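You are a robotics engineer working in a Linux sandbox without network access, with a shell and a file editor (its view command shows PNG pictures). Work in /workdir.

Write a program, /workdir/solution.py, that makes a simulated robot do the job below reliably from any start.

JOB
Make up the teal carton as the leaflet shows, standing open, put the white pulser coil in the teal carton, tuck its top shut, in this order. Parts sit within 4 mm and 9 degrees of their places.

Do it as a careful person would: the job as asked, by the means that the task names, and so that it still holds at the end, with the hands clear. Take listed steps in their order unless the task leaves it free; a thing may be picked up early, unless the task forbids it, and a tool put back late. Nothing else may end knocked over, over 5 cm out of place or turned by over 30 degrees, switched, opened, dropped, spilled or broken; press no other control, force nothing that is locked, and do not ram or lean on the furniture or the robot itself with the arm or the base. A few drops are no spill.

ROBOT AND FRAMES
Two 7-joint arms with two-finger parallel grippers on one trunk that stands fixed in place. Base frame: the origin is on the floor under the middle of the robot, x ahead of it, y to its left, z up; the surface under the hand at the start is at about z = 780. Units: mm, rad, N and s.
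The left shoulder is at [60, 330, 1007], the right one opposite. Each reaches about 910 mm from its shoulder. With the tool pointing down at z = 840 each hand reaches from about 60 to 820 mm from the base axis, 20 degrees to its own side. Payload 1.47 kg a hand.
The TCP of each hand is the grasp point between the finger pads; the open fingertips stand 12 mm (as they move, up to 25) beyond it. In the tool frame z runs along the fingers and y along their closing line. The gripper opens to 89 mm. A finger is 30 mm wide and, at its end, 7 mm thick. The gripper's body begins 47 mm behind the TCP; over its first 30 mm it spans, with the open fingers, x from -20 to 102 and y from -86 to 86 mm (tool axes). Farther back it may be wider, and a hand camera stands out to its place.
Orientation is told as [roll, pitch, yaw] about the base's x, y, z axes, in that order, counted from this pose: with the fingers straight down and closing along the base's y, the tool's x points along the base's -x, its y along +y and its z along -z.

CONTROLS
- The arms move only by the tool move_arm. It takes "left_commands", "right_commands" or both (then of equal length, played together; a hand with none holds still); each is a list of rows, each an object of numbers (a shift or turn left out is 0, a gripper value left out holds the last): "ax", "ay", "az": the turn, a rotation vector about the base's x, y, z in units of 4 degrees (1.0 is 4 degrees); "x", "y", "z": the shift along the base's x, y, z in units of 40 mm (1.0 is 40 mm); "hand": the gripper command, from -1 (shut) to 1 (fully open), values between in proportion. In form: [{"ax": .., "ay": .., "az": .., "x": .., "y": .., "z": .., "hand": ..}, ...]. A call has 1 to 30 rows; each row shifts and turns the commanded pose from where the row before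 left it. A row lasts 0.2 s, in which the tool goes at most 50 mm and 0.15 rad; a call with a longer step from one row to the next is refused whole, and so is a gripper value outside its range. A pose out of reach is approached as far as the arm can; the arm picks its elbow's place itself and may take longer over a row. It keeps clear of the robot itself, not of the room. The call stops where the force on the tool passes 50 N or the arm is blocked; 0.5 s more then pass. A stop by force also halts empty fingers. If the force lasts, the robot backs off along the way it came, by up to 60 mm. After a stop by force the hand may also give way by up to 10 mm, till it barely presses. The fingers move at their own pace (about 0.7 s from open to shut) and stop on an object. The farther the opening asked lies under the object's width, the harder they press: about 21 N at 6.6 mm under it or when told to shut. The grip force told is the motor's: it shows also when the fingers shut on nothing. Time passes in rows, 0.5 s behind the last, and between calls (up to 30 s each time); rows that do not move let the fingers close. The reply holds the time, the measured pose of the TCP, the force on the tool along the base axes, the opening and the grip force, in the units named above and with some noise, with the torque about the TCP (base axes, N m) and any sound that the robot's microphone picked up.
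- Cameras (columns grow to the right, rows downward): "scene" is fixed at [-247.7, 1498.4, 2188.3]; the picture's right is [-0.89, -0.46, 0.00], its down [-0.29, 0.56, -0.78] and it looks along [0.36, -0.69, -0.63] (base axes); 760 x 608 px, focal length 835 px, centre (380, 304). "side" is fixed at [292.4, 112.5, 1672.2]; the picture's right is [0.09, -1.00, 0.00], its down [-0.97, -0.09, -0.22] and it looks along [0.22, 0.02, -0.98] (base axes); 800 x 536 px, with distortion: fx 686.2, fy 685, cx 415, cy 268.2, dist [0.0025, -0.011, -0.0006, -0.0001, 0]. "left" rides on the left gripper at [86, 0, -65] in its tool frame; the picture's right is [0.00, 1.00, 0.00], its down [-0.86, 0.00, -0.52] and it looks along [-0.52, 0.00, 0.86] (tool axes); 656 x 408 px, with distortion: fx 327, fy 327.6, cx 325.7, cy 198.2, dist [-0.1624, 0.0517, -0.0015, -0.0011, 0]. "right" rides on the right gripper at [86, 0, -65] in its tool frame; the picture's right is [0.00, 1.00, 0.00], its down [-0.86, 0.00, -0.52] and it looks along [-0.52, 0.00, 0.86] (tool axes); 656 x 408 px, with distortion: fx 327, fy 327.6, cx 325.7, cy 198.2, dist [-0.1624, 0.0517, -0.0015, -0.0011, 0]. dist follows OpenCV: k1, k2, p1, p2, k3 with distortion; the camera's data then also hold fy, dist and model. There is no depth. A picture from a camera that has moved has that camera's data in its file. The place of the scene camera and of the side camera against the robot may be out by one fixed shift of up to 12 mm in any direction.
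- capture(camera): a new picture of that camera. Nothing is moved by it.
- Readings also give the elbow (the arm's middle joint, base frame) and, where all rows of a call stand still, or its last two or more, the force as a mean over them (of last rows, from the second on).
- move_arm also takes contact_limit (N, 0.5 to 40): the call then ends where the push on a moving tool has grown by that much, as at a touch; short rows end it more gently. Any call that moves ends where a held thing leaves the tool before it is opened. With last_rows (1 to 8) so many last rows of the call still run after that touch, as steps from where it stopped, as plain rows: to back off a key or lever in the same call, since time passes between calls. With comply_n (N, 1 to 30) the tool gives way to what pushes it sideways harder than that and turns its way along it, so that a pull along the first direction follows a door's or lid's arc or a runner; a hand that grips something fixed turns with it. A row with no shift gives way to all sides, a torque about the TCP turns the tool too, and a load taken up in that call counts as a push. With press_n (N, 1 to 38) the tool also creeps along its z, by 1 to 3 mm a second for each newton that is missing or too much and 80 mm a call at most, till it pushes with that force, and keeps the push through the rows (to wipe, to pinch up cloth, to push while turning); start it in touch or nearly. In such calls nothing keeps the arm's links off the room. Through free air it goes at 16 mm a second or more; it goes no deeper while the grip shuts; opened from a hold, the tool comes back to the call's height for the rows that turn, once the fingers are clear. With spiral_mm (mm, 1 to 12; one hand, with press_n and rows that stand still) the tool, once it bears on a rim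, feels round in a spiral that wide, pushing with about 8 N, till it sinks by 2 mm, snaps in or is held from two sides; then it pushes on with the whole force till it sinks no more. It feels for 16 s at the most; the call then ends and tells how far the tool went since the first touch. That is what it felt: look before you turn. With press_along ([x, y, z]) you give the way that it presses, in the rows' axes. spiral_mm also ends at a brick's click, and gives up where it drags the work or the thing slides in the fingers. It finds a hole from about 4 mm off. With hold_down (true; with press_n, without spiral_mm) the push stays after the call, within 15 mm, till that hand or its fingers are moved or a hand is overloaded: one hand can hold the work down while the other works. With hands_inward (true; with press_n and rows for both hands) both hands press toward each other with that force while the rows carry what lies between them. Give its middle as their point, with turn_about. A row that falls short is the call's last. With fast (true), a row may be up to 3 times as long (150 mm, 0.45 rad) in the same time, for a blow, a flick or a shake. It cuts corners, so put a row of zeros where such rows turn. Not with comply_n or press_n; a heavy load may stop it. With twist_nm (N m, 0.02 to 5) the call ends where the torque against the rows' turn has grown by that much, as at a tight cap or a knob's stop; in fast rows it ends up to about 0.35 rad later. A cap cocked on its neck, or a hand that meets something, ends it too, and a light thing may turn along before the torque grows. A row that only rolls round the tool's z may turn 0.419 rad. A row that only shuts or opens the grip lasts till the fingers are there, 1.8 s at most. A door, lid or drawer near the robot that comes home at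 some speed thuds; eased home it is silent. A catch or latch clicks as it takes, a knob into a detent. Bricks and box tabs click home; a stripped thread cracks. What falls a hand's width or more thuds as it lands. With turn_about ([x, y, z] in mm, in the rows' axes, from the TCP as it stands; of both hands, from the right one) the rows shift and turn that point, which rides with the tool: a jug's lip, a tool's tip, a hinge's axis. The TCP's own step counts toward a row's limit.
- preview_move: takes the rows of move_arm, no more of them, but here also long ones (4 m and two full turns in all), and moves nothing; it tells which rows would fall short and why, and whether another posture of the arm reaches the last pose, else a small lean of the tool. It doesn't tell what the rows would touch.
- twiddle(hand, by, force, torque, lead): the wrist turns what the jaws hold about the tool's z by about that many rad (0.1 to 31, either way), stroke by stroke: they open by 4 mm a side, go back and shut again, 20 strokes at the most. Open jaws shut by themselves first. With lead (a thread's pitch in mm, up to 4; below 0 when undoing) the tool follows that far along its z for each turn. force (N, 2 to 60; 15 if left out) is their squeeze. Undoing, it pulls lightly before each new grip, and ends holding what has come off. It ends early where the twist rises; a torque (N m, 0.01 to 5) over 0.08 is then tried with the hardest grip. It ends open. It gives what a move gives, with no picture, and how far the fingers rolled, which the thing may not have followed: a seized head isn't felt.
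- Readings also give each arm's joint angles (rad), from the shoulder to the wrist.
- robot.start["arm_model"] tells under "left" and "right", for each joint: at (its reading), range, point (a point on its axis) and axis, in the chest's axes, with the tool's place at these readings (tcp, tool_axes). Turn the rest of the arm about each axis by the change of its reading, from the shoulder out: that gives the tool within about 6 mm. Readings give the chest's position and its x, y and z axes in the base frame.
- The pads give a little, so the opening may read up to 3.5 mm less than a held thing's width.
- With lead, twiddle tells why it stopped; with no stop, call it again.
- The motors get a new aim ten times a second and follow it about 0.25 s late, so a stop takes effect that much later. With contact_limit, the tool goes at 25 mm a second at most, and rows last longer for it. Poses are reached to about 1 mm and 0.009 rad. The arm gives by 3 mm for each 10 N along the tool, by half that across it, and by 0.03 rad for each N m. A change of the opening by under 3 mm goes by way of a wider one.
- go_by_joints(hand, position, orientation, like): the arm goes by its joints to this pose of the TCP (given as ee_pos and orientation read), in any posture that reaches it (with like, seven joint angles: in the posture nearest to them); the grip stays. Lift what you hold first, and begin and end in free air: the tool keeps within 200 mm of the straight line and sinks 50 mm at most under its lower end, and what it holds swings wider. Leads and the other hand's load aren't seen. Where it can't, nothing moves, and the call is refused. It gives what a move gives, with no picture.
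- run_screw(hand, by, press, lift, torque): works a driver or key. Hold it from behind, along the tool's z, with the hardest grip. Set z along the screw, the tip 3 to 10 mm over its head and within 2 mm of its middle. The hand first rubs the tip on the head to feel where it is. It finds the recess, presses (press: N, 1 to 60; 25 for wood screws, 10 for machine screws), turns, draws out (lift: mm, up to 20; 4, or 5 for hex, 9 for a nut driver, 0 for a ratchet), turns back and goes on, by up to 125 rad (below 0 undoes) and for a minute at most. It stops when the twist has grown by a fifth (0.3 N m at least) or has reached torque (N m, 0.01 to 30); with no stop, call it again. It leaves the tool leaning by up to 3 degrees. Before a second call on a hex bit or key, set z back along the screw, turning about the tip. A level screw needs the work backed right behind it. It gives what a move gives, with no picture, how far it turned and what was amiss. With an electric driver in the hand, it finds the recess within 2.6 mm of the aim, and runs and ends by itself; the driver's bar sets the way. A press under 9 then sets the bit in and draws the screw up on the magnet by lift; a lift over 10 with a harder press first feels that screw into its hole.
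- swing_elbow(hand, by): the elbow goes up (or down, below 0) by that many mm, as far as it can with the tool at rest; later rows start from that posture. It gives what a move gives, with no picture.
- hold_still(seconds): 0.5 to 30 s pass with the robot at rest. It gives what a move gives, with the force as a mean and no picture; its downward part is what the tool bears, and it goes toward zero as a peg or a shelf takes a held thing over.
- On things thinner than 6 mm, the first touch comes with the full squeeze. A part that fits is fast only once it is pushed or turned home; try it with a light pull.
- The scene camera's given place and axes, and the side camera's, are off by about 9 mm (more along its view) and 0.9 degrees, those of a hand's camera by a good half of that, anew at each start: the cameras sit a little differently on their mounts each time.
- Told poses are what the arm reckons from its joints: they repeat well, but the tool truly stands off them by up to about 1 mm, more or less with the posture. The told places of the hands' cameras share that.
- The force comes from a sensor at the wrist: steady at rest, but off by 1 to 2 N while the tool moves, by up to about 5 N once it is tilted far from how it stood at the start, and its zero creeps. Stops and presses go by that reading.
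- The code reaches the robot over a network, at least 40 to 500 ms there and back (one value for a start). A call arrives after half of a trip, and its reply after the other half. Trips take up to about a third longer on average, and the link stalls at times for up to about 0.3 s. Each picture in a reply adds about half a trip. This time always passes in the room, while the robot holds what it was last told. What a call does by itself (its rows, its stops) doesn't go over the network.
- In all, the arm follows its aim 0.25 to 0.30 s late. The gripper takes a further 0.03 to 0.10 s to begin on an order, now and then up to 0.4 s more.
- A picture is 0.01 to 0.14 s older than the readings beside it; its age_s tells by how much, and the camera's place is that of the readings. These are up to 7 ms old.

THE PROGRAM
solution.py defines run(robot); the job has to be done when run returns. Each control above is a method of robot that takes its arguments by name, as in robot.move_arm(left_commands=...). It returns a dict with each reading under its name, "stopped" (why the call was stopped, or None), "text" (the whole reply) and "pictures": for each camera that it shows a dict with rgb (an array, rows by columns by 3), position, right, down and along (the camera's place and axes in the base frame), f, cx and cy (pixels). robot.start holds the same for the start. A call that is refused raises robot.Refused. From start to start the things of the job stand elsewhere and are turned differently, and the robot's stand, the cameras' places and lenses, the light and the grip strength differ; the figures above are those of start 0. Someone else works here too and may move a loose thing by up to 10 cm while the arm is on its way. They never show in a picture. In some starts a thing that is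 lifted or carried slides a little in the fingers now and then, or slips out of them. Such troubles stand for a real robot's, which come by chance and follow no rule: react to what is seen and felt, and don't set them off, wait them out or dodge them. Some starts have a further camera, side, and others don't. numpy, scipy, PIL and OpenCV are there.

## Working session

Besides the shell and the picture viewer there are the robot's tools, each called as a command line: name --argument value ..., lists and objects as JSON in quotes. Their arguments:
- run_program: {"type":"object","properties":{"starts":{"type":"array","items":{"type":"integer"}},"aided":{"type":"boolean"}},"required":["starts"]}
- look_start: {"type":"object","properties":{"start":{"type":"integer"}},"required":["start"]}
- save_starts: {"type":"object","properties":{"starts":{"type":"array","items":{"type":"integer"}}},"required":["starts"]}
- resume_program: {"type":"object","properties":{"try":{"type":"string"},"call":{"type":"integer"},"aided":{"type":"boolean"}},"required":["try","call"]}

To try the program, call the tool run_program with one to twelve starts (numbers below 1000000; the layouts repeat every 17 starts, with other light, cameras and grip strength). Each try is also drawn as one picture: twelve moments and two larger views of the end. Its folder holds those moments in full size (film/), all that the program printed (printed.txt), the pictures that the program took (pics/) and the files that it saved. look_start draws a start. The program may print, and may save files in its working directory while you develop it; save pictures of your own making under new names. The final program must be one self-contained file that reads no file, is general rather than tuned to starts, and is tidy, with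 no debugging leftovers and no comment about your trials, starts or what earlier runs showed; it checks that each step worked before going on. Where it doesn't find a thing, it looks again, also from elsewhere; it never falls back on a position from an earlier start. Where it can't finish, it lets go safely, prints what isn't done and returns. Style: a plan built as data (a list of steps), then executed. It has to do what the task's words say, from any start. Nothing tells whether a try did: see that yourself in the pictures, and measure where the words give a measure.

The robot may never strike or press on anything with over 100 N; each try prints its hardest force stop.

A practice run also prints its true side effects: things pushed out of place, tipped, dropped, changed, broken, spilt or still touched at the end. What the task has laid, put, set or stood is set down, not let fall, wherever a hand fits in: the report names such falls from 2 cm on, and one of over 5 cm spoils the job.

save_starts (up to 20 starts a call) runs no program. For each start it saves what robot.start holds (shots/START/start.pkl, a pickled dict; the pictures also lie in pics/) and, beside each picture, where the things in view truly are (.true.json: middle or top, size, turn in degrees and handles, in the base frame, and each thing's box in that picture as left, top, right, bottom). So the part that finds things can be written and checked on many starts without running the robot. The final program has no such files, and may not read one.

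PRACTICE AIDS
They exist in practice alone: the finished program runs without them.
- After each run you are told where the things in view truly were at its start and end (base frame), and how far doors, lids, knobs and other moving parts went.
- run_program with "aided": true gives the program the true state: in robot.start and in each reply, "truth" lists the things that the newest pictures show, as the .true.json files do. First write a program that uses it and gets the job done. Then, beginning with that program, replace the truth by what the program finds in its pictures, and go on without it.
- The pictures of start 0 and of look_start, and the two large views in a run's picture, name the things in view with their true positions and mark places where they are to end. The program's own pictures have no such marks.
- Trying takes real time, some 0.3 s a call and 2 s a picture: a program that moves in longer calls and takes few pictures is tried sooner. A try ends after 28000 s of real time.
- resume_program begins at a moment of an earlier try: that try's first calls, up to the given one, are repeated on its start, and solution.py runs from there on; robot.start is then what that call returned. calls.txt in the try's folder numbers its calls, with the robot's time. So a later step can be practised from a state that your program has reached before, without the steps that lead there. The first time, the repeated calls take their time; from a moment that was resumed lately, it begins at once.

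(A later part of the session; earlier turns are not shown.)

run_program --starts '[20,21,12,14]' --aided true

```text
start 20: the program ran to its end; ended at 72 s after 43 calls; force stops 0; side effects: none; picture: runs/068_start20/film.png
truly, at the start (base frame, mm): white pulser coil middle [549.0, -71.0, 790.0], turned -19.0 degrees; teal carton top [588.0, 74.0, 819.0], turned -153.0 degrees; back box flap middle [565.0, -244.0, 915.0], turned to -18.0 degrees (shut 90.0, open -18.0); left box flap middle [456.0, -330.0, 912.0], turned to -18.0 degrees (shut 90.0, open -18.0); sealed carton middle [495.0, -283.0, 850.0], turned 0.0 degrees; top tuck middle [507.0, 137.0, 802.0], turned to 0.0 degrees (shut 90.0, open 0.0); sealed carton middle [542.0, -283.0, 850.0], turned 0.0 degrees; top lid middle [520.0, 113.0, 802.0], turned to 0.0 degrees (shut 90.0, open 0.0); sealed carton middle [495.0, -330.0, 850.0], turned 0.0 degrees; bottom label-side dust flap middle [553.0, 43.0, 799.0], turned to -0.0 degrees (shut 90.0, open 0.0); carton panel middle [540.0, 73.0, 802.0], turned to 6.0 degrees (shut 0.0, open 90.0); top far-side dust flap middle [563.0, 121.0, 800.0], turned to 0.0 degrees (shut 90.0, open 0.0); sealed carton middle [588.0, -283.0, 850.0], turned 0.0 degrees; sealed carton middle [542.0, -330.0, 850.0], turned 0.0 degrees; carton panel middle [579.0, 93.0, 800.0], turned to 6.0 degrees (shut 0.0, open 90.0); bottom tuck middle [611.0, 28.0, 796.0], turned to -0.0 degrees (shut 90.0, open 0.0)
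truly, at the end (base frame, mm): teal carton middle [587.0, 99.0, 819.0], turned -153.0 degrees; white pulser coil middle [549.0, -71.0, 790.0], turned -19.0 degrees; teal carton top [576.0, 71.0, 821.0], turned -153.0 degrees; carton panel middle [569.0, 90.0, 841.0], turned to 85.3 degrees (shut 0.0, open 90.0); bottom far-side dust flap middle [584.0, 62.0, 841.0], turned to 0.0 degrees (shut 90.0, open 0.0); top far-side dust flap middle [553.0, 118.0, 841.0], turned to 0.0 degrees (shut 90.0, open 0.0); carton panel middle [547.0, 79.0, 819.0], turned to 85.3 degrees (shut 0.0, open 90.0); bottom lid middle [607.0, 60.0, 819.0], turned to -0.1 degrees (shut 90.0, open 0.0); top lid middle [527.0, 118.0, 819.0], turned to 0.2 degrees (shut 90.0, open 0.0); bottom label-side dust flap middle [579.0, 59.0, 796.0], turned to -0.0 degrees (shut 90.0, open 0.0); top label-side dust flap middle [551.0, 117.0, 796.0], turned to -0.0 degrees (shut 90.0, open 0.0); blank rest middle [562.0, 84.0, 789.0], turned -63.0 degrees; bottom tuck middle [620.0, 35.0, 819.0], turned to -0.0 degrees (shut 90.0, open 0.0); top tuck middle [514.0, 143.0, 819.0], turned to 0.0 degrees (shut 90.0, open 0.0); carton leaflet middle [744.0, 32.0, 913.0], turned -91.0 degrees; left box flap middle [456.0, -330.0, 912.0], turned to -18.0 degrees (shut 90.0, open -18.0)
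truly, parts that move: back box flap turns from 90 (shut) to -18 (open) degrees: -18 at the start, -18 to -18 on the way, -18 at the end; left box flap turns from 90 (shut) to -18 (open) degrees: -18 at the start, -18 to -18 on the way, -18 at the end; top tuck turns from 90 (shut) to 0 (open) degrees: 0 at the start, 0 to 0 on the way, 0 at the end; top lid turns from 90 (shut) to 0 (open) degrees: 0 at the start, 0 to 0.2 on the way, 0.2 at the end; bottom label-side dust flap turns from 90 (shut) to 0 (open) degrees: -0 at the start, -0 to -0 on the way, -0 at the end; carton panel turns from 0 (shut) to 90 (open) degrees: 6 at the start, 6 to 6 on the way, 6 at the end; top far-side dust flap turns from 90 (shut) to 0 (open) degrees: 0 at the start, 0 to 0 on the way, 0 at the end; carton panel turns from 0 (shut) to 90 (open) degrees: 6 at the start, 6 to 6 on the way, 6 at the end
1 survey: spot [479. 152.] 14 mount [-0.7 -5.1  7.8] coil err [0.7 0. ]
28 open_blank: S133 gap36 depth far/near [10. 10.] C [27.1 16.2] S132 gap36 depth far/near [ 8. 14.] C [29.6 16.4]
calls 43 t 72

start 21: the program ran to its end; ended at 79 s after 43 calls; force stops 0; side effects: none; picture: runs/068_start21/film.png
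truly, at the start (base frame, mm): white pulser coil middle [533.0, 124.0, 790.0], turned 102.0 degrees; teal carton top [558.0, 196.0, 819.0], turned 175.0 degrees; left box flap middle [456.0, -230.0, 912.0], turned to -18.0 degrees (shut 90.0, open -18.0); back box flap middle [565.0, -144.0, 915.0], turned to -18.0 degrees (shut 90.0, open -18.0); sealed carton middle [495.0, -183.0, 850.0], turned 0.0 degrees; top tuck middle [523.0, 293.0, 802.0], turned to 0.0 degrees (shut 90.0, open 0.0); sealed carton middle [542.0, -183.0, 850.0], turned 0.0 degrees; sealed carton middle [495.0, -230.0, 850.0], turned 0.0 degrees; top lid middle [521.0, 265.0, 802.0], turned to 0.0 degrees (shut 90.0, open 0.0); sealed carton middle [542.0, -230.0, 850.0], turned 0.0 degrees; sealed carton middle [588.0, -183.0, 850.0], turned 0.0 degrees; top far-side dust flap middle [562.0, 249.0, 800.0], turned to 0.0 degrees (shut 90.0, open 0.0); sealed carton middle [495.0, -276.0, 850.0], turned 0.0 degrees; carton panel middle [517.0, 221.0, 802.0], turned to 6.0 degrees (shut 0.0, open 90.0); side panel middle [517.0, 221.0, 799.0], turned to 6.0 degrees (shut 0.0, open 90.0); sealed carton middle [588.0, -230.0, 850.0], turned 0.0 degrees
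truly, at the end (base frame, mm): teal carton middle [575.0, 218.0, 819.0], turned -4.0 degrees; white pulser coil middle [533.0, 124.0, 790.0], turned 102.0 degrees; teal carton top [552.0, 199.0, 816.0], turned -4.0 degrees; carton panel middle [551.0, 219.0, 841.0], turned to 95.7 degrees (shut 0.0, open 90.0); bottom far-side dust flap middle [550.0, 187.0, 841.0], turned to 0.0 degrees (shut 90.0, open 0.0); top far-side dust flap middle [552.0, 252.0, 841.0], turned to 0.0 degrees (shut 90.0, open 0.0); carton panel middle [531.0, 221.0, 819.0], turned to 95.7 degrees (shut 0.0, open 90.0); bottom lid middle [572.0, 173.0, 819.0], turned to -0.1 degrees (shut 90.0, open 0.0); top lid middle [534.0, 265.0, 819.0], turned to 0.2 degrees (shut 90.0, open 0.0); side panel middle [555.0, 219.0, 796.0], turned to 95.7 degrees (shut 0.0, open 90.0); bottom label-side dust flap middle [552.0, 187.0, 796.0], turned to -0.0 degrees (shut 90.0, open 0.0); top label-side dust flap middle [558.0, 251.0, 796.0], turned to -0.0 degrees (shut 90.0, open 0.0); blank rest middle [542.0, 218.0, 789.0], turned -95.0 degrees; bottom tuck middle [570.0, 146.0, 819.0], turned to -0.0 degrees (shut 90.0, open 0.0); top tuck middle [536.0, 292.0, 819.0], turned to 0.0 degrees (shut 90.0, open 0.0); carton leaflet middle [749.0, 135.0, 913.0], turned -90.0 degrees
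truly, parts that move: left box flap turns from 90 (shut) to -18 (open) degrees: -18 at the start, -18 to -18 on the way, -18 at the end; back box flap turns from 90 (shut) to -18 (open) degrees: -18 at the start, -18 to -18 on the way, -18 at the end; top tuck turns from 90 (shut) to 0 (open) degrees: 0 at the start, 0 to 0 on the way, 0 at the end; top lid turns from 90 (shut) to 0 (open) degrees: 0 at the start, 0 to 0.2 on the way, 0.2 at the end; top far-side dust flap turns from 90 (shut) to 0 (open) degrees: 0 at the start, 0 to 0 on the way, 0 at the end; carton panel turns from 0 (shut) to 90 (open) degrees: 6 at the start, 6 to 6 on the way, 6 at the end; side panel turns from 0 (shut) to 90 (open) degrees: 6 at the start, 6 to 133.3 on the way, 95.7 at the end; front box flap turns from 90 (shut) to -18 (open) degrees: -18 at the start, -18 to -18 on the way, -18 at the end
1 survey: spot [491.  26.] 23 mount [-3.1  2.4  5.6] coil err [0.3 0. ]
28 open_blank: S133 gap36 depth far/near [11. 11.] C [24.9 17.3] S132 gap37 depth far/near [9. 7.] C [36.7 16.7]
calls 43 t 79

start 12: the program ran to its end; ended at 68 s after 43 calls; force stops 0; side effects: none; picture: runs/068_start12/film.png
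truly, at the start (base frame, mm): white pulser coil middle [489.0, -49.0, 790.0], turned 49.0 degrees; teal carton top [577.0, 66.0, 819.0], turned -156.0 degrees; back box flap middle [565.0, -344.0, 915.0], turned to -18.0 degrees (shut 90.0, open -18.0); top tuck middle [499.0, 132.0, 802.0], turned to 0.0 degrees (shut 90.0, open 0.0); left box flap middle [456.0, -430.0, 912.0], turned to -18.0 degrees (shut 90.0, open -18.0); sealed carton middle [495.0, -383.0, 850.0], turned 0.0 degrees; top lid middle [511.0, 107.0, 802.0], turned to 0.0 degrees (shut 90.0, open 0.0); sealed carton middle [542.0, -383.0, 850.0], turned 0.0 degrees; bottom label-side dust flap middle [541.0, 36.0, 799.0], turned to -0.0 degrees (shut 90.0, open 0.0); carton panel middle [529.0, 66.0, 802.0], turned to 6.0 degrees (shut 0.0, open 90.0); top far-side dust flap middle [555.0, 113.0, 800.0], turned to 0.0 degrees (shut 90.0, open 0.0); side panel middle [529.0, 66.0, 799.0], turned to 6.0 degrees (shut 0.0, open 90.0); bottom tuck middle [599.0, 19.0, 796.0], turned to -0.0 degrees (shut 90.0, open 0.0); sealed carton middle [588.0, -383.0, 850.0], turned 0.0 degrees; sealed carton middle [495.0, -430.0, 850.0], turned 0.0 degrees; bottom lid middle [587.0, 44.0, 796.0], turned to -0.0 degrees (shut 90.0, open 0.0)
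truly, at the end (base frame, mm): teal carton middle [580.0, 92.0, 819.0], turned -155.0 degrees; white pulser coil middle [489.0, -49.0, 790.0], turned 49.0 degrees; teal carton top [568.0, 64.0, 819.0], turned -155.0 degrees; carton panel middle [560.0, 83.0, 841.0], turned to 89.5 degrees (shut 0.0, open 90.0); bottom far-side dust flap middle [574.0, 54.0, 841.0], turned to 0.0 degrees (shut 90.0, open 0.0); top far-side dust flap middle [545.0, 112.0, 841.0], turned to 0.0 degrees (shut 90.0, open 0.0); carton panel middle [539.0, 73.0, 819.0], turned to 89.5 degrees (shut 0.0, open 90.0); bottom lid middle [599.0, 52.0, 819.0], turned to -0.1 degrees (shut 90.0, open 0.0); top lid middle [521.0, 114.0, 819.0], turned to 0.3 degrees (shut 90.0, open 0.0); side panel middle [560.0, 83.0, 796.0], turned to 89.5 degrees (shut 0.0, open 90.0); bottom label-side dust flap middle [572.0, 53.0, 796.0], turned to -0.0 degrees (shut 90.0, open 0.0); top label-side dust flap middle [547.0, 112.0, 796.0], turned to -0.0 degrees (shut 90.0, open 0.0); blank rest middle [552.0, 76.0, 789.0], turned -66.0 degrees; bottom tuck middle [610.0, 27.0, 819.0], turned to -0.0 degrees (shut 90.0, open 0.0); top tuck middle [509.0, 139.0, 819.0], turned to 0.0 degrees (shut 90.0, open 0.0); carton leaflet middle [742.0, -74.0, 913.0], turned -91.0 degrees
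truly, parts that move: back box flap turns from 90 (shut) to -18 (open) degrees: -18 at the start, -18 to -18 on the way, -18 at the end; top tuck turns from 90 (shut) to 0 (open) degrees: 0 at the start, 0 to 0 on the way, 0 at the end; left box flap turns from 90 (shut) to -18 (open) degrees: -18 at the start, -18 to -18 on the way, -18 at the end; top lid turns from 90 (shut) to 0 (open) degrees: 0 at the start, 0 to 0.3 on the way, 0.3 at the end; bottom label-side dust flap turns from 90 (shut) to 0 (open) degrees: -0 at the start, -0 to -0 on the way, -0 at the end; carton panel turns from 0 (shut) to 90 (open) degrees: 6 at the start, 6 to 6 on the way, 6 at the end; top far-side dust flap turns from 90 (shut) to 0 (open) degrees: 0 at the start, 0 to 0 on the way, 0 at the end; side panel turns from 0 (shut) to 90 (open) degrees: 6 at the start, 6 to 134.3 on the way, 89.5 at the end
1 survey: spot [ 551. -166.] -8 mount [-1.6  0.   2.3] coil err [0.3 0.3]
28 open_blank: S134 gap36 depth far/near [9. 8.] C [25.8 16.2] S133 gap36 depth far/near [8. 9.] C [33.6 16.3]
calls 43 t 68

start 14: the program ran to its end; ended at 76 s after 43 calls; force stops 0; side effects: none; picture: runs/068_start14/film.png
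truly, at the start (base frame, mm): white pulser coil middle [573.0, -77.0, 790.0], turned 130.0 degrees; teal carton top [600.0, 33.0, 819.0], turned -166.0 degrees; top tuck middle [536.0, 113.0, 802.0], turned to 0.0 degrees (shut 90.0, open 0.0); top lid middle [542.0, 86.0, 802.0], turned to 0.0 degrees (shut 90.0, open 0.0); top far-side dust flap middle [587.0, 84.0, 800.0], turned to 0.0 degrees (shut 90.0, open 0.0); carton panel middle [553.0, 43.0, 802.0], turned to 6.0 degrees (shut 0.0, open 90.0); side panel middle [553.0, 43.0, 799.0], turned to 6.0 degrees (shut 0.0, open 90.0); back box flap middle [565.0, -344.0, 915.0], turned to -18.0 degrees (shut 90.0, open -18.0); carton panel middle [596.0, 53.0, 800.0], turned to 6.0 degrees (shut 0.0, open 90.0); bottom label-side dust flap middle [559.0, 11.0, 799.0], turned to -0.0 degrees (shut 90.0, open 0.0); blank rest middle [577.0, 48.0, 789.0], turned -76.0 degrees; left box flap middle [456.0, -430.0, 912.0], turned to -18.0 degrees (shut 90.0, open -18.0); bottom far-side dust flap middle [604.0, 22.0, 799.0], turned to 0.0 degrees (shut 90.0, open 0.0); sealed carton middle [495.0, -383.0, 850.0], turned 0.0 degrees; bottom lid middle [606.0, 10.0, 796.0], turned to -0.0 degrees (shut 90.0, open 0.0); bottom tuck middle [613.0, -17.0, 796.0], turned to -0.0 degrees (shut 90.0, open 0.0)
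truly, at the end (base frame, mm): teal carton middle [622.0, 59.0, 796.0], turned -170.0 degrees; white pulser coil middle [573.0, -77.0, 790.0], turned 130.0 degrees; teal carton top [626.0, 39.0, 819.0], turned -170.0 degrees; carton panel middle [579.0, 52.0, 801.0], turned to 5.4 degrees (shut 0.0, open 90.0); bottom label-side dust flap middle [584.0, 20.0, 799.0], turned to -0.0 degrees (shut 90.0, open 0.0); carton panel middle [622.0, 59.0, 799.0], turned to 5.4 degrees (shut 0.0, open 90.0); top lid middle [571.0, 95.0, 801.0], turned to 1.4 degrees (shut 90.0, open 0.0); blank rest middle [577.0, 48.0, 789.0], turned -76.0 degrees; top far-side dust flap middle [615.0, 91.0, 799.0], turned to 0.0 degrees (shut 90.0, open 0.0); bottom far-side dust flap middle [629.0, 28.0, 799.0], turned to 0.0 degrees (shut 90.0, open 0.0); bottom lid middle [630.0, 16.0, 796.0], turned to -1.1 degrees (shut 90.0, open 0.0); top tuck middle [566.0, 123.0, 800.0], turned to 0.0 degrees (shut 90.0, open 0.0); bottom tuck middle [635.0, -12.0, 795.0], turned to -0.0 degrees (shut 90.0, open 0.0); carton leaflet middle [744.0, -58.0, 913.0], turned -92.0 degrees; left box flap middle [456.0, -430.0, 912.0], turned to -18.0 degrees (shut 90.0, open -18.0); back box flap middle [565.0, -344.0, 915.0], turned to -18.0 degrees (shut 90.0, open -18.0)
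truly, parts that move: top tuck turns from 90 (shut) to 0 (open) degrees: 0 at the start, 0 to 0 on the way, 0 at the end; top lid turns from 90 (shut) to 0 (open) degrees: 0 at the start, 0 to 1.4 on the way, 1.4 at the end; top far-side dust flap turns from 90 (shut) to 0 (open) degrees: 0 at the start, 0 to 0 on the way, 0 at the end; carton panel turns from 0 (shut) to 90 (open) degrees: 6 at the start, 6 to 6 on the way, 6 at the end; side panel turns from 0 (shut) to 90 (open) degrees: 6 at the start, 4.8 to 6 on the way, 5.4 at the end; back box flap turns from 90 (shut) to -18 (open) degrees: -18 at the start, -18 to -18 on the way, -18 at the end; carton panel turns from 0 (shut) to 90 (open) degrees: 6 at the start, 6 to 6 on the way, 6 at the end; bottom label-side dust flap turns from 90 (shut) to 0 (open) degrees: -0 at the start, -0 to -0 on the way, -0 at the end
1 survey: spot [ 527. -178.] 23 mount [-2.3  0.9  0.3] coil err [-1.3  0.7]
28 open_blank: S5 gap37 depth far/near [-32. -25.] C [27.  16.9] S5 gap37 depth far/near [-43.  -7.] C [27.  16.9]
calls 43 t 76
```

```bash
cd /workdir && ls && wc -l src/*.py
```

```text
crop.py
drop1.py
dv.py
e1.py
ed.py
exp.py
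kin.py
lay.py
lib.py
mk.py
mk.sh
mont.py
mounts.pkl
p1.py
p2.py
p3.py
p4.py
p5.py
p6.py
p7.py
p8.py
p9.py
pics
probe.py
pv.py
reach.py
rp.sh
runs
s1.py
s2.py
s3.py
shots
slip1.py
solution.py
src
src_054
src_060
start0
t1.py
t10.py
t11.py
t12.py
t13.py
t14.py
t15.py
t16.py
t17.py
t18.py
t19.py
t2.py
t20.py
t21.py
t22.py
t23.py
t24.py
t25.py
t26.py
t27.py
t3.py
t4.py
t5.py
t6.py
t7.py
t8.py
t9.py
v
vt.py
x_job.py
  127 src/a_geom.py
  163 src/b_arm.py
  453 src/c_see.py
  667 src/d_job.py
   66 src/e_plan.py
  113 src/z_dev.py
 1589 total
```

```bash
cd /workdir && cat src/a_geom.py src/b_arm.py
```

```text
"""Make up a reverse tuck end carton, put the pulser coil in and tuck the top shut.

The left hand opens the flat blank and holds the carton, the right hand works its flaps.

Carton frame: origin in the middle, x toward the front (the panel with the bottom lid),
y toward the top, z toward the side that the left hand comes from.
End frame: origin in the middle of an opening, z out of it, x from the lid's hinge toward
the side where the tuck goes in, y away from the left hand.
Units: mm, degrees and N.
"""
import re
from collections import Counter, namedtuple
from contextlib import suppress
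from dataclasses import dataclass, replace
from itertools import chain, islice, product

import cv2
import numpy as np
from scipy.spatial import ConvexHull
from scipy.spatial.transform import Rotation

TABLE = 780.0            # height of the table
SIDE = 44.0              # the carton is a cube
HALF = SIDE / 2
LID, TUCK, FLAP = 43.0, 13.3, 21.4
CARD = 0.3               # half the thickness of the card
REST = 16.5              # the blank lies this high on its rest
COIL_WIDE = 24.0         # width of the coil's white block
PIN, PIN_TOP = 9.7, 19.0  # its copper pins: how far from the middle, how high
OPEN = 88.8              # widest opening of a gripper
BEVEL = 1.2              # of the fingertips' corners
MOUNT_DOUBT = (3, 3, 8, 0.4, 0.4, 0.4)   # how far a hand camera may sit off its told place
PLAIN, TEAL, NAVY = range(3)             # the inks on the carton
X, Y, Z = np.eye(3)


class Setback(Exception):
    """A step did not work; the plan goes on at the step named as remedy, or tries this one again."""

    def __init__(self, what, remedy=None):
        super().__init__(what)
        self.remedy = remedy


# ---------------------------------------------------------------- geometry

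def unit(v):
    v = np.asarray(v, float)
    return v / np.linalg.norm(v)


def rot(axis, degrees):
    return cv2.Rodrigues(unit(axis) * np.radians(degrees))[0]


def rotvec(R):
    return Rotation.from_matrix(R).as_rotvec()


def pose(R=np.eye(3), p=(0, 0, 0)):
    T = np.eye(4)
    T[:3, :3], T[:3, 3] = R, p
    return T


def frame(z, x):
    z = unit(z)
    x = unit(x - z * (x @ z))
    return np.column_stack([x, np.cross(z, x), z])


def inv(T):
    return pose(T[:3, :3].T, -T[:3, :3].T @ T[:3, 3])


def apply(T, points):
    return np.asarray(points, float) @ T[:3, :3].T + T[:3, 3]


def shift(T, by):
    return pose(T[:3, :3], T[:3, 3] + by)


def nudge(change):
    """The motion given by a shift and a rotation vector in degrees."""
    return pose(cv2.Rodrigues(np.radians(change[3:6]))[0], change[:3])


def about(point, axis, degrees):
    """The motion that turns things about a line."""
    R = rot(axis, degrees)
    return pose(R, point - R @ point)


def heading(v):
    return np.degrees(np.arctan2(v[1], v[0]))


def wrap(angle, period=360.0):
    return (angle + period / 2) % period - period / 2


def down(yaw):
    """Fingers straight down, the camera on the side that yaw points to."""
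    return frame(-Z, rot(Z, yaw) @ X)


def level(K):
    """The frame on the table under a lying carton, with y toward its top."""
    return pose(rot(Z, heading(K[:3, 1]) - 90), [*K[:2, 3], TABLE])


def finger_length(gap):
    """How far the fingertips stand beyond the TCP; the fingers swing on parallel links."""
    return np.sqrt(55.0 ** 2 - (gap / 2 - 9) ** 2) - 30.04


def tips(F, R, point, gap, finger=0):
    """Waypoint with the fingertips at a point of the frame F: their middle (finger 0), or the
    inner edge of the finger on the tool's +y (1) or -y (-1) side."""
    tcp = np.asarray(point, float) - R[:, 2] * finger_length(gap) - R[:, 1] * finger * gap / 2
    return F @ pose(R, tcp), gap


BASE = pose()
ENDS = {"bottom": pose(frame(-Y, -X), -HALF * Y), "top": pose(frame(Y, X), HALF * Y)}
FOLDS = {"top": slice(7, 9), "bottom": slice(9, 11)}   # their places among a carton's changes


# ---------------------------------------------------------------- the arms

class Link:
    """The robot and its newest readings."""

    def __init__(self, robot):
        self.robot = robot
        self.reading = robot.start

    def call(self, control, **arguments):
        try:
            self.reading = getattr(self.robot, control)(**arguments)
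        except self.robot.Refused as refusal:
            raise Setback(f"{control} was refused: {refusal}") from refusal
        return self.reading["stopped"]

    def wait(self, seconds):
        self.call("hold_still", seconds=seconds)


Load = namedtuple("Load", "width remedy")   # what a hand holds, and the step that finds it if it is lost


class Arm:
    """One arm. Waypoints are poses of the TCP, or pairs of a pose and an opening."""
    SHORT = "it fell short"

    def __init__(self, link, side):
        self.link, self.side = link, side
        self.aim = self.pose
        self.opening = self.gap
        self.mount = np.zeros(6)       # how the camera sits off its told place
        self.load = None

    def read(self, name):
        return self.link.reading[f"{self.side}_{name}"]

    @property
    def pose(self):
        turn = Rotation.from_euler("xyz", self.read("orientation")).as_matrix()
        return pose(turn @ down(180), self.read("ee_pos"))

    @property
    def gap(self):
        return self.read("finger_gap")

    @property
    def force(self):
        return np.array(self.read("contact_force"))

    def look(self, *waypoints):
        """A picture from the end of these waypoints, or from as near to it as the arm reaches."""
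        if waypoints:
            self.hover(*waypoints, strict=False)
        return View(self.link.robot.capture(camera=self.side)["pictures"][self.side], self.mount)

    def rows(self, waypoints, step, turn):
        """Rows of move_arm along the waypoints, each with the pose and opening it ends at."""
        rows, T, gap = [], self.aim, self.opening
        for waypoint in waypoints:
            goal, goal_gap = waypoint if isinstance(waypoint, tuple) else (waypoint, gap)
            way, spin = goal[:3, 3] - T[:3, 3], rotvec(goal[:3, :3] @ T[:3, :3].T)
            n = int(np.ceil(max(np.linalg.norm(way) / step, np.linalg.norm(spin) / turn, 1)))
            values = np.r_[way / 40, np.degrees(spin) / 4] / n
            for part in np.arange(1, n + 1) / n:
                row = dict(zip(("x", "y", "z", "ax", "ay", "az"), values.tolist()))
                opening = gap + (goal_gap - gap) * part
                if goal_gap != gap:
                    row["hand"] = self.command(opening)
                there = pose(cv2.Rodrigues(spin * part)[0] @ T[:3, :3], T[:3, 3] + way * part)
                rows.append((row, there, opening))
            T, gap = goal, goal_gap
        return rows

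    @staticmethod
    def command(gap):
        return float(np.clip(gap / 44.5 - 1, -1, 1))

    def attempt(self, *waypoints, step=40, turn=0.13, **options):
        """Go along the waypoints; returns why the arm stopped short, or None."""
        rows = self.rows(waypoints, step, turn)
        while rows:
            batch = rows[:30]
            stopped = self.send([row for row, _, _ in batch], **options)
            if not stopped:
                _, self.aim, self.opening = batch[-1]
                rows = rows[30:]
                if np.linalg.norm((self.pose - self.aim)[:3, 3]) < 6:
                    continue
                stopped = self.SHORT
            self.aim = self.pose
            row = re.search(r"row (\d+)", stopped)
            if "held thing left" not in stopped or not row:
                return stopped
            # The opening shows no loss, so it was only a flap that slipped off a finger.
            rest = rows[min(int(row.group(1)), len(rows)) - 1:]
            rows = self.rows([(T, gap) for _, T, gap in rest], step, turn)
        return None

    def send(self, rows, **options):
        stopped = self.link.call("move_arm", **{f"{self.side}_commands": rows}, **options)
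        if self.load and self.gap < self.load.width - 4:
            remedy, self.load, self.aim = self.load.remedy, None, self.pose
            raise Setback(f"the {self.side} hand has lost its load", remedy)
        return stopped

    def move(self, *waypoints, strict=True, **options):
        """Go along the waypoints; unless strict, as near to them as the arm reaches."""
        stopped = self.attempt(*waypoints, **options)
        if stopped and (strict or stopped != self.SHORT):
            raise Setback(f"the {self.side} arm stopped: {stopped}")

    def hover(self, *waypoints, **options):
        """Move to a place in free air, and count what follows from where the tool truly is."""
        self.move(*waypoints, **options)
        self.aim = self.pose

    def turn_to(self, waypoint, **options):
        """Hover to a waypoint with the fingers down, turning the way that the wrist allows."""
        T = waypoint[0] if isinstance(waypoint, tuple) else waypoint
        now, then = (wrap(heading(F[:3, 0]) - 30) + 30 for F in (self.aim, T))
        between = [pose(down((now + then) / 2), (self.aim + T)[:3, 3] / 2)] if abs(now - then) > 150 else []
        self.hover(*between, waypoint, **options)

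    def rise(self, height, **options):
        if self.aim[2, 3] < height:
            self.hover(shift(self.aim, (height - self.aim[2, 3]) * Z), strict=False, **options)

    def back_off(self, distance, **options):
        self.hover(shift(self.aim, -self.aim[:3, 2] * distance), **options)

    def grip(self, gap):
        self.send([{"hand": self.command(gap)}])
        self.opening = gap

    def seize(self, load, gap):
        """Shut on a thing, and watch from now on that it stays in the fingers."""
        self.grip(gap)
        if abs(self.gap - load.width) > 4:
            raise Setback(f"the {self.side} hand has missed its grip", load.remedy)
        self.load = load

    def release(self, gap):
        self.load = None
        self.grip(gap)

    def lower(self, T):
        """Bring the load down to a pose till it touches; tells whether it got there."""
        self.hover(shift(T, 45 * Z))
        self.attempt(shift(T, 6 * Z), step=5, contact_limit=5)
        self.attempt(shift(T, -6 * Z), step=1, contact_limit=3.5)
        return self.pose[2, 3] < T[2, 3] + 10

    def swing(self, T, posture):
        """Go to a pose high in free air by the joints, in about the posture given."""
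        angles = Rotation.from_matrix(T[:3, :3] @ down(180).T).as_euler("xyz")
        stopped = self.link.call("go_by_joints", hand=self.side, position=T[:3, 3].tolist(),
                                 orientation=angles.tolist(), like=list(posture))
        self.aim = self.pose
        if stopped:
            raise Setback(f"the {self.side} arm stopped: {stopped}")
```

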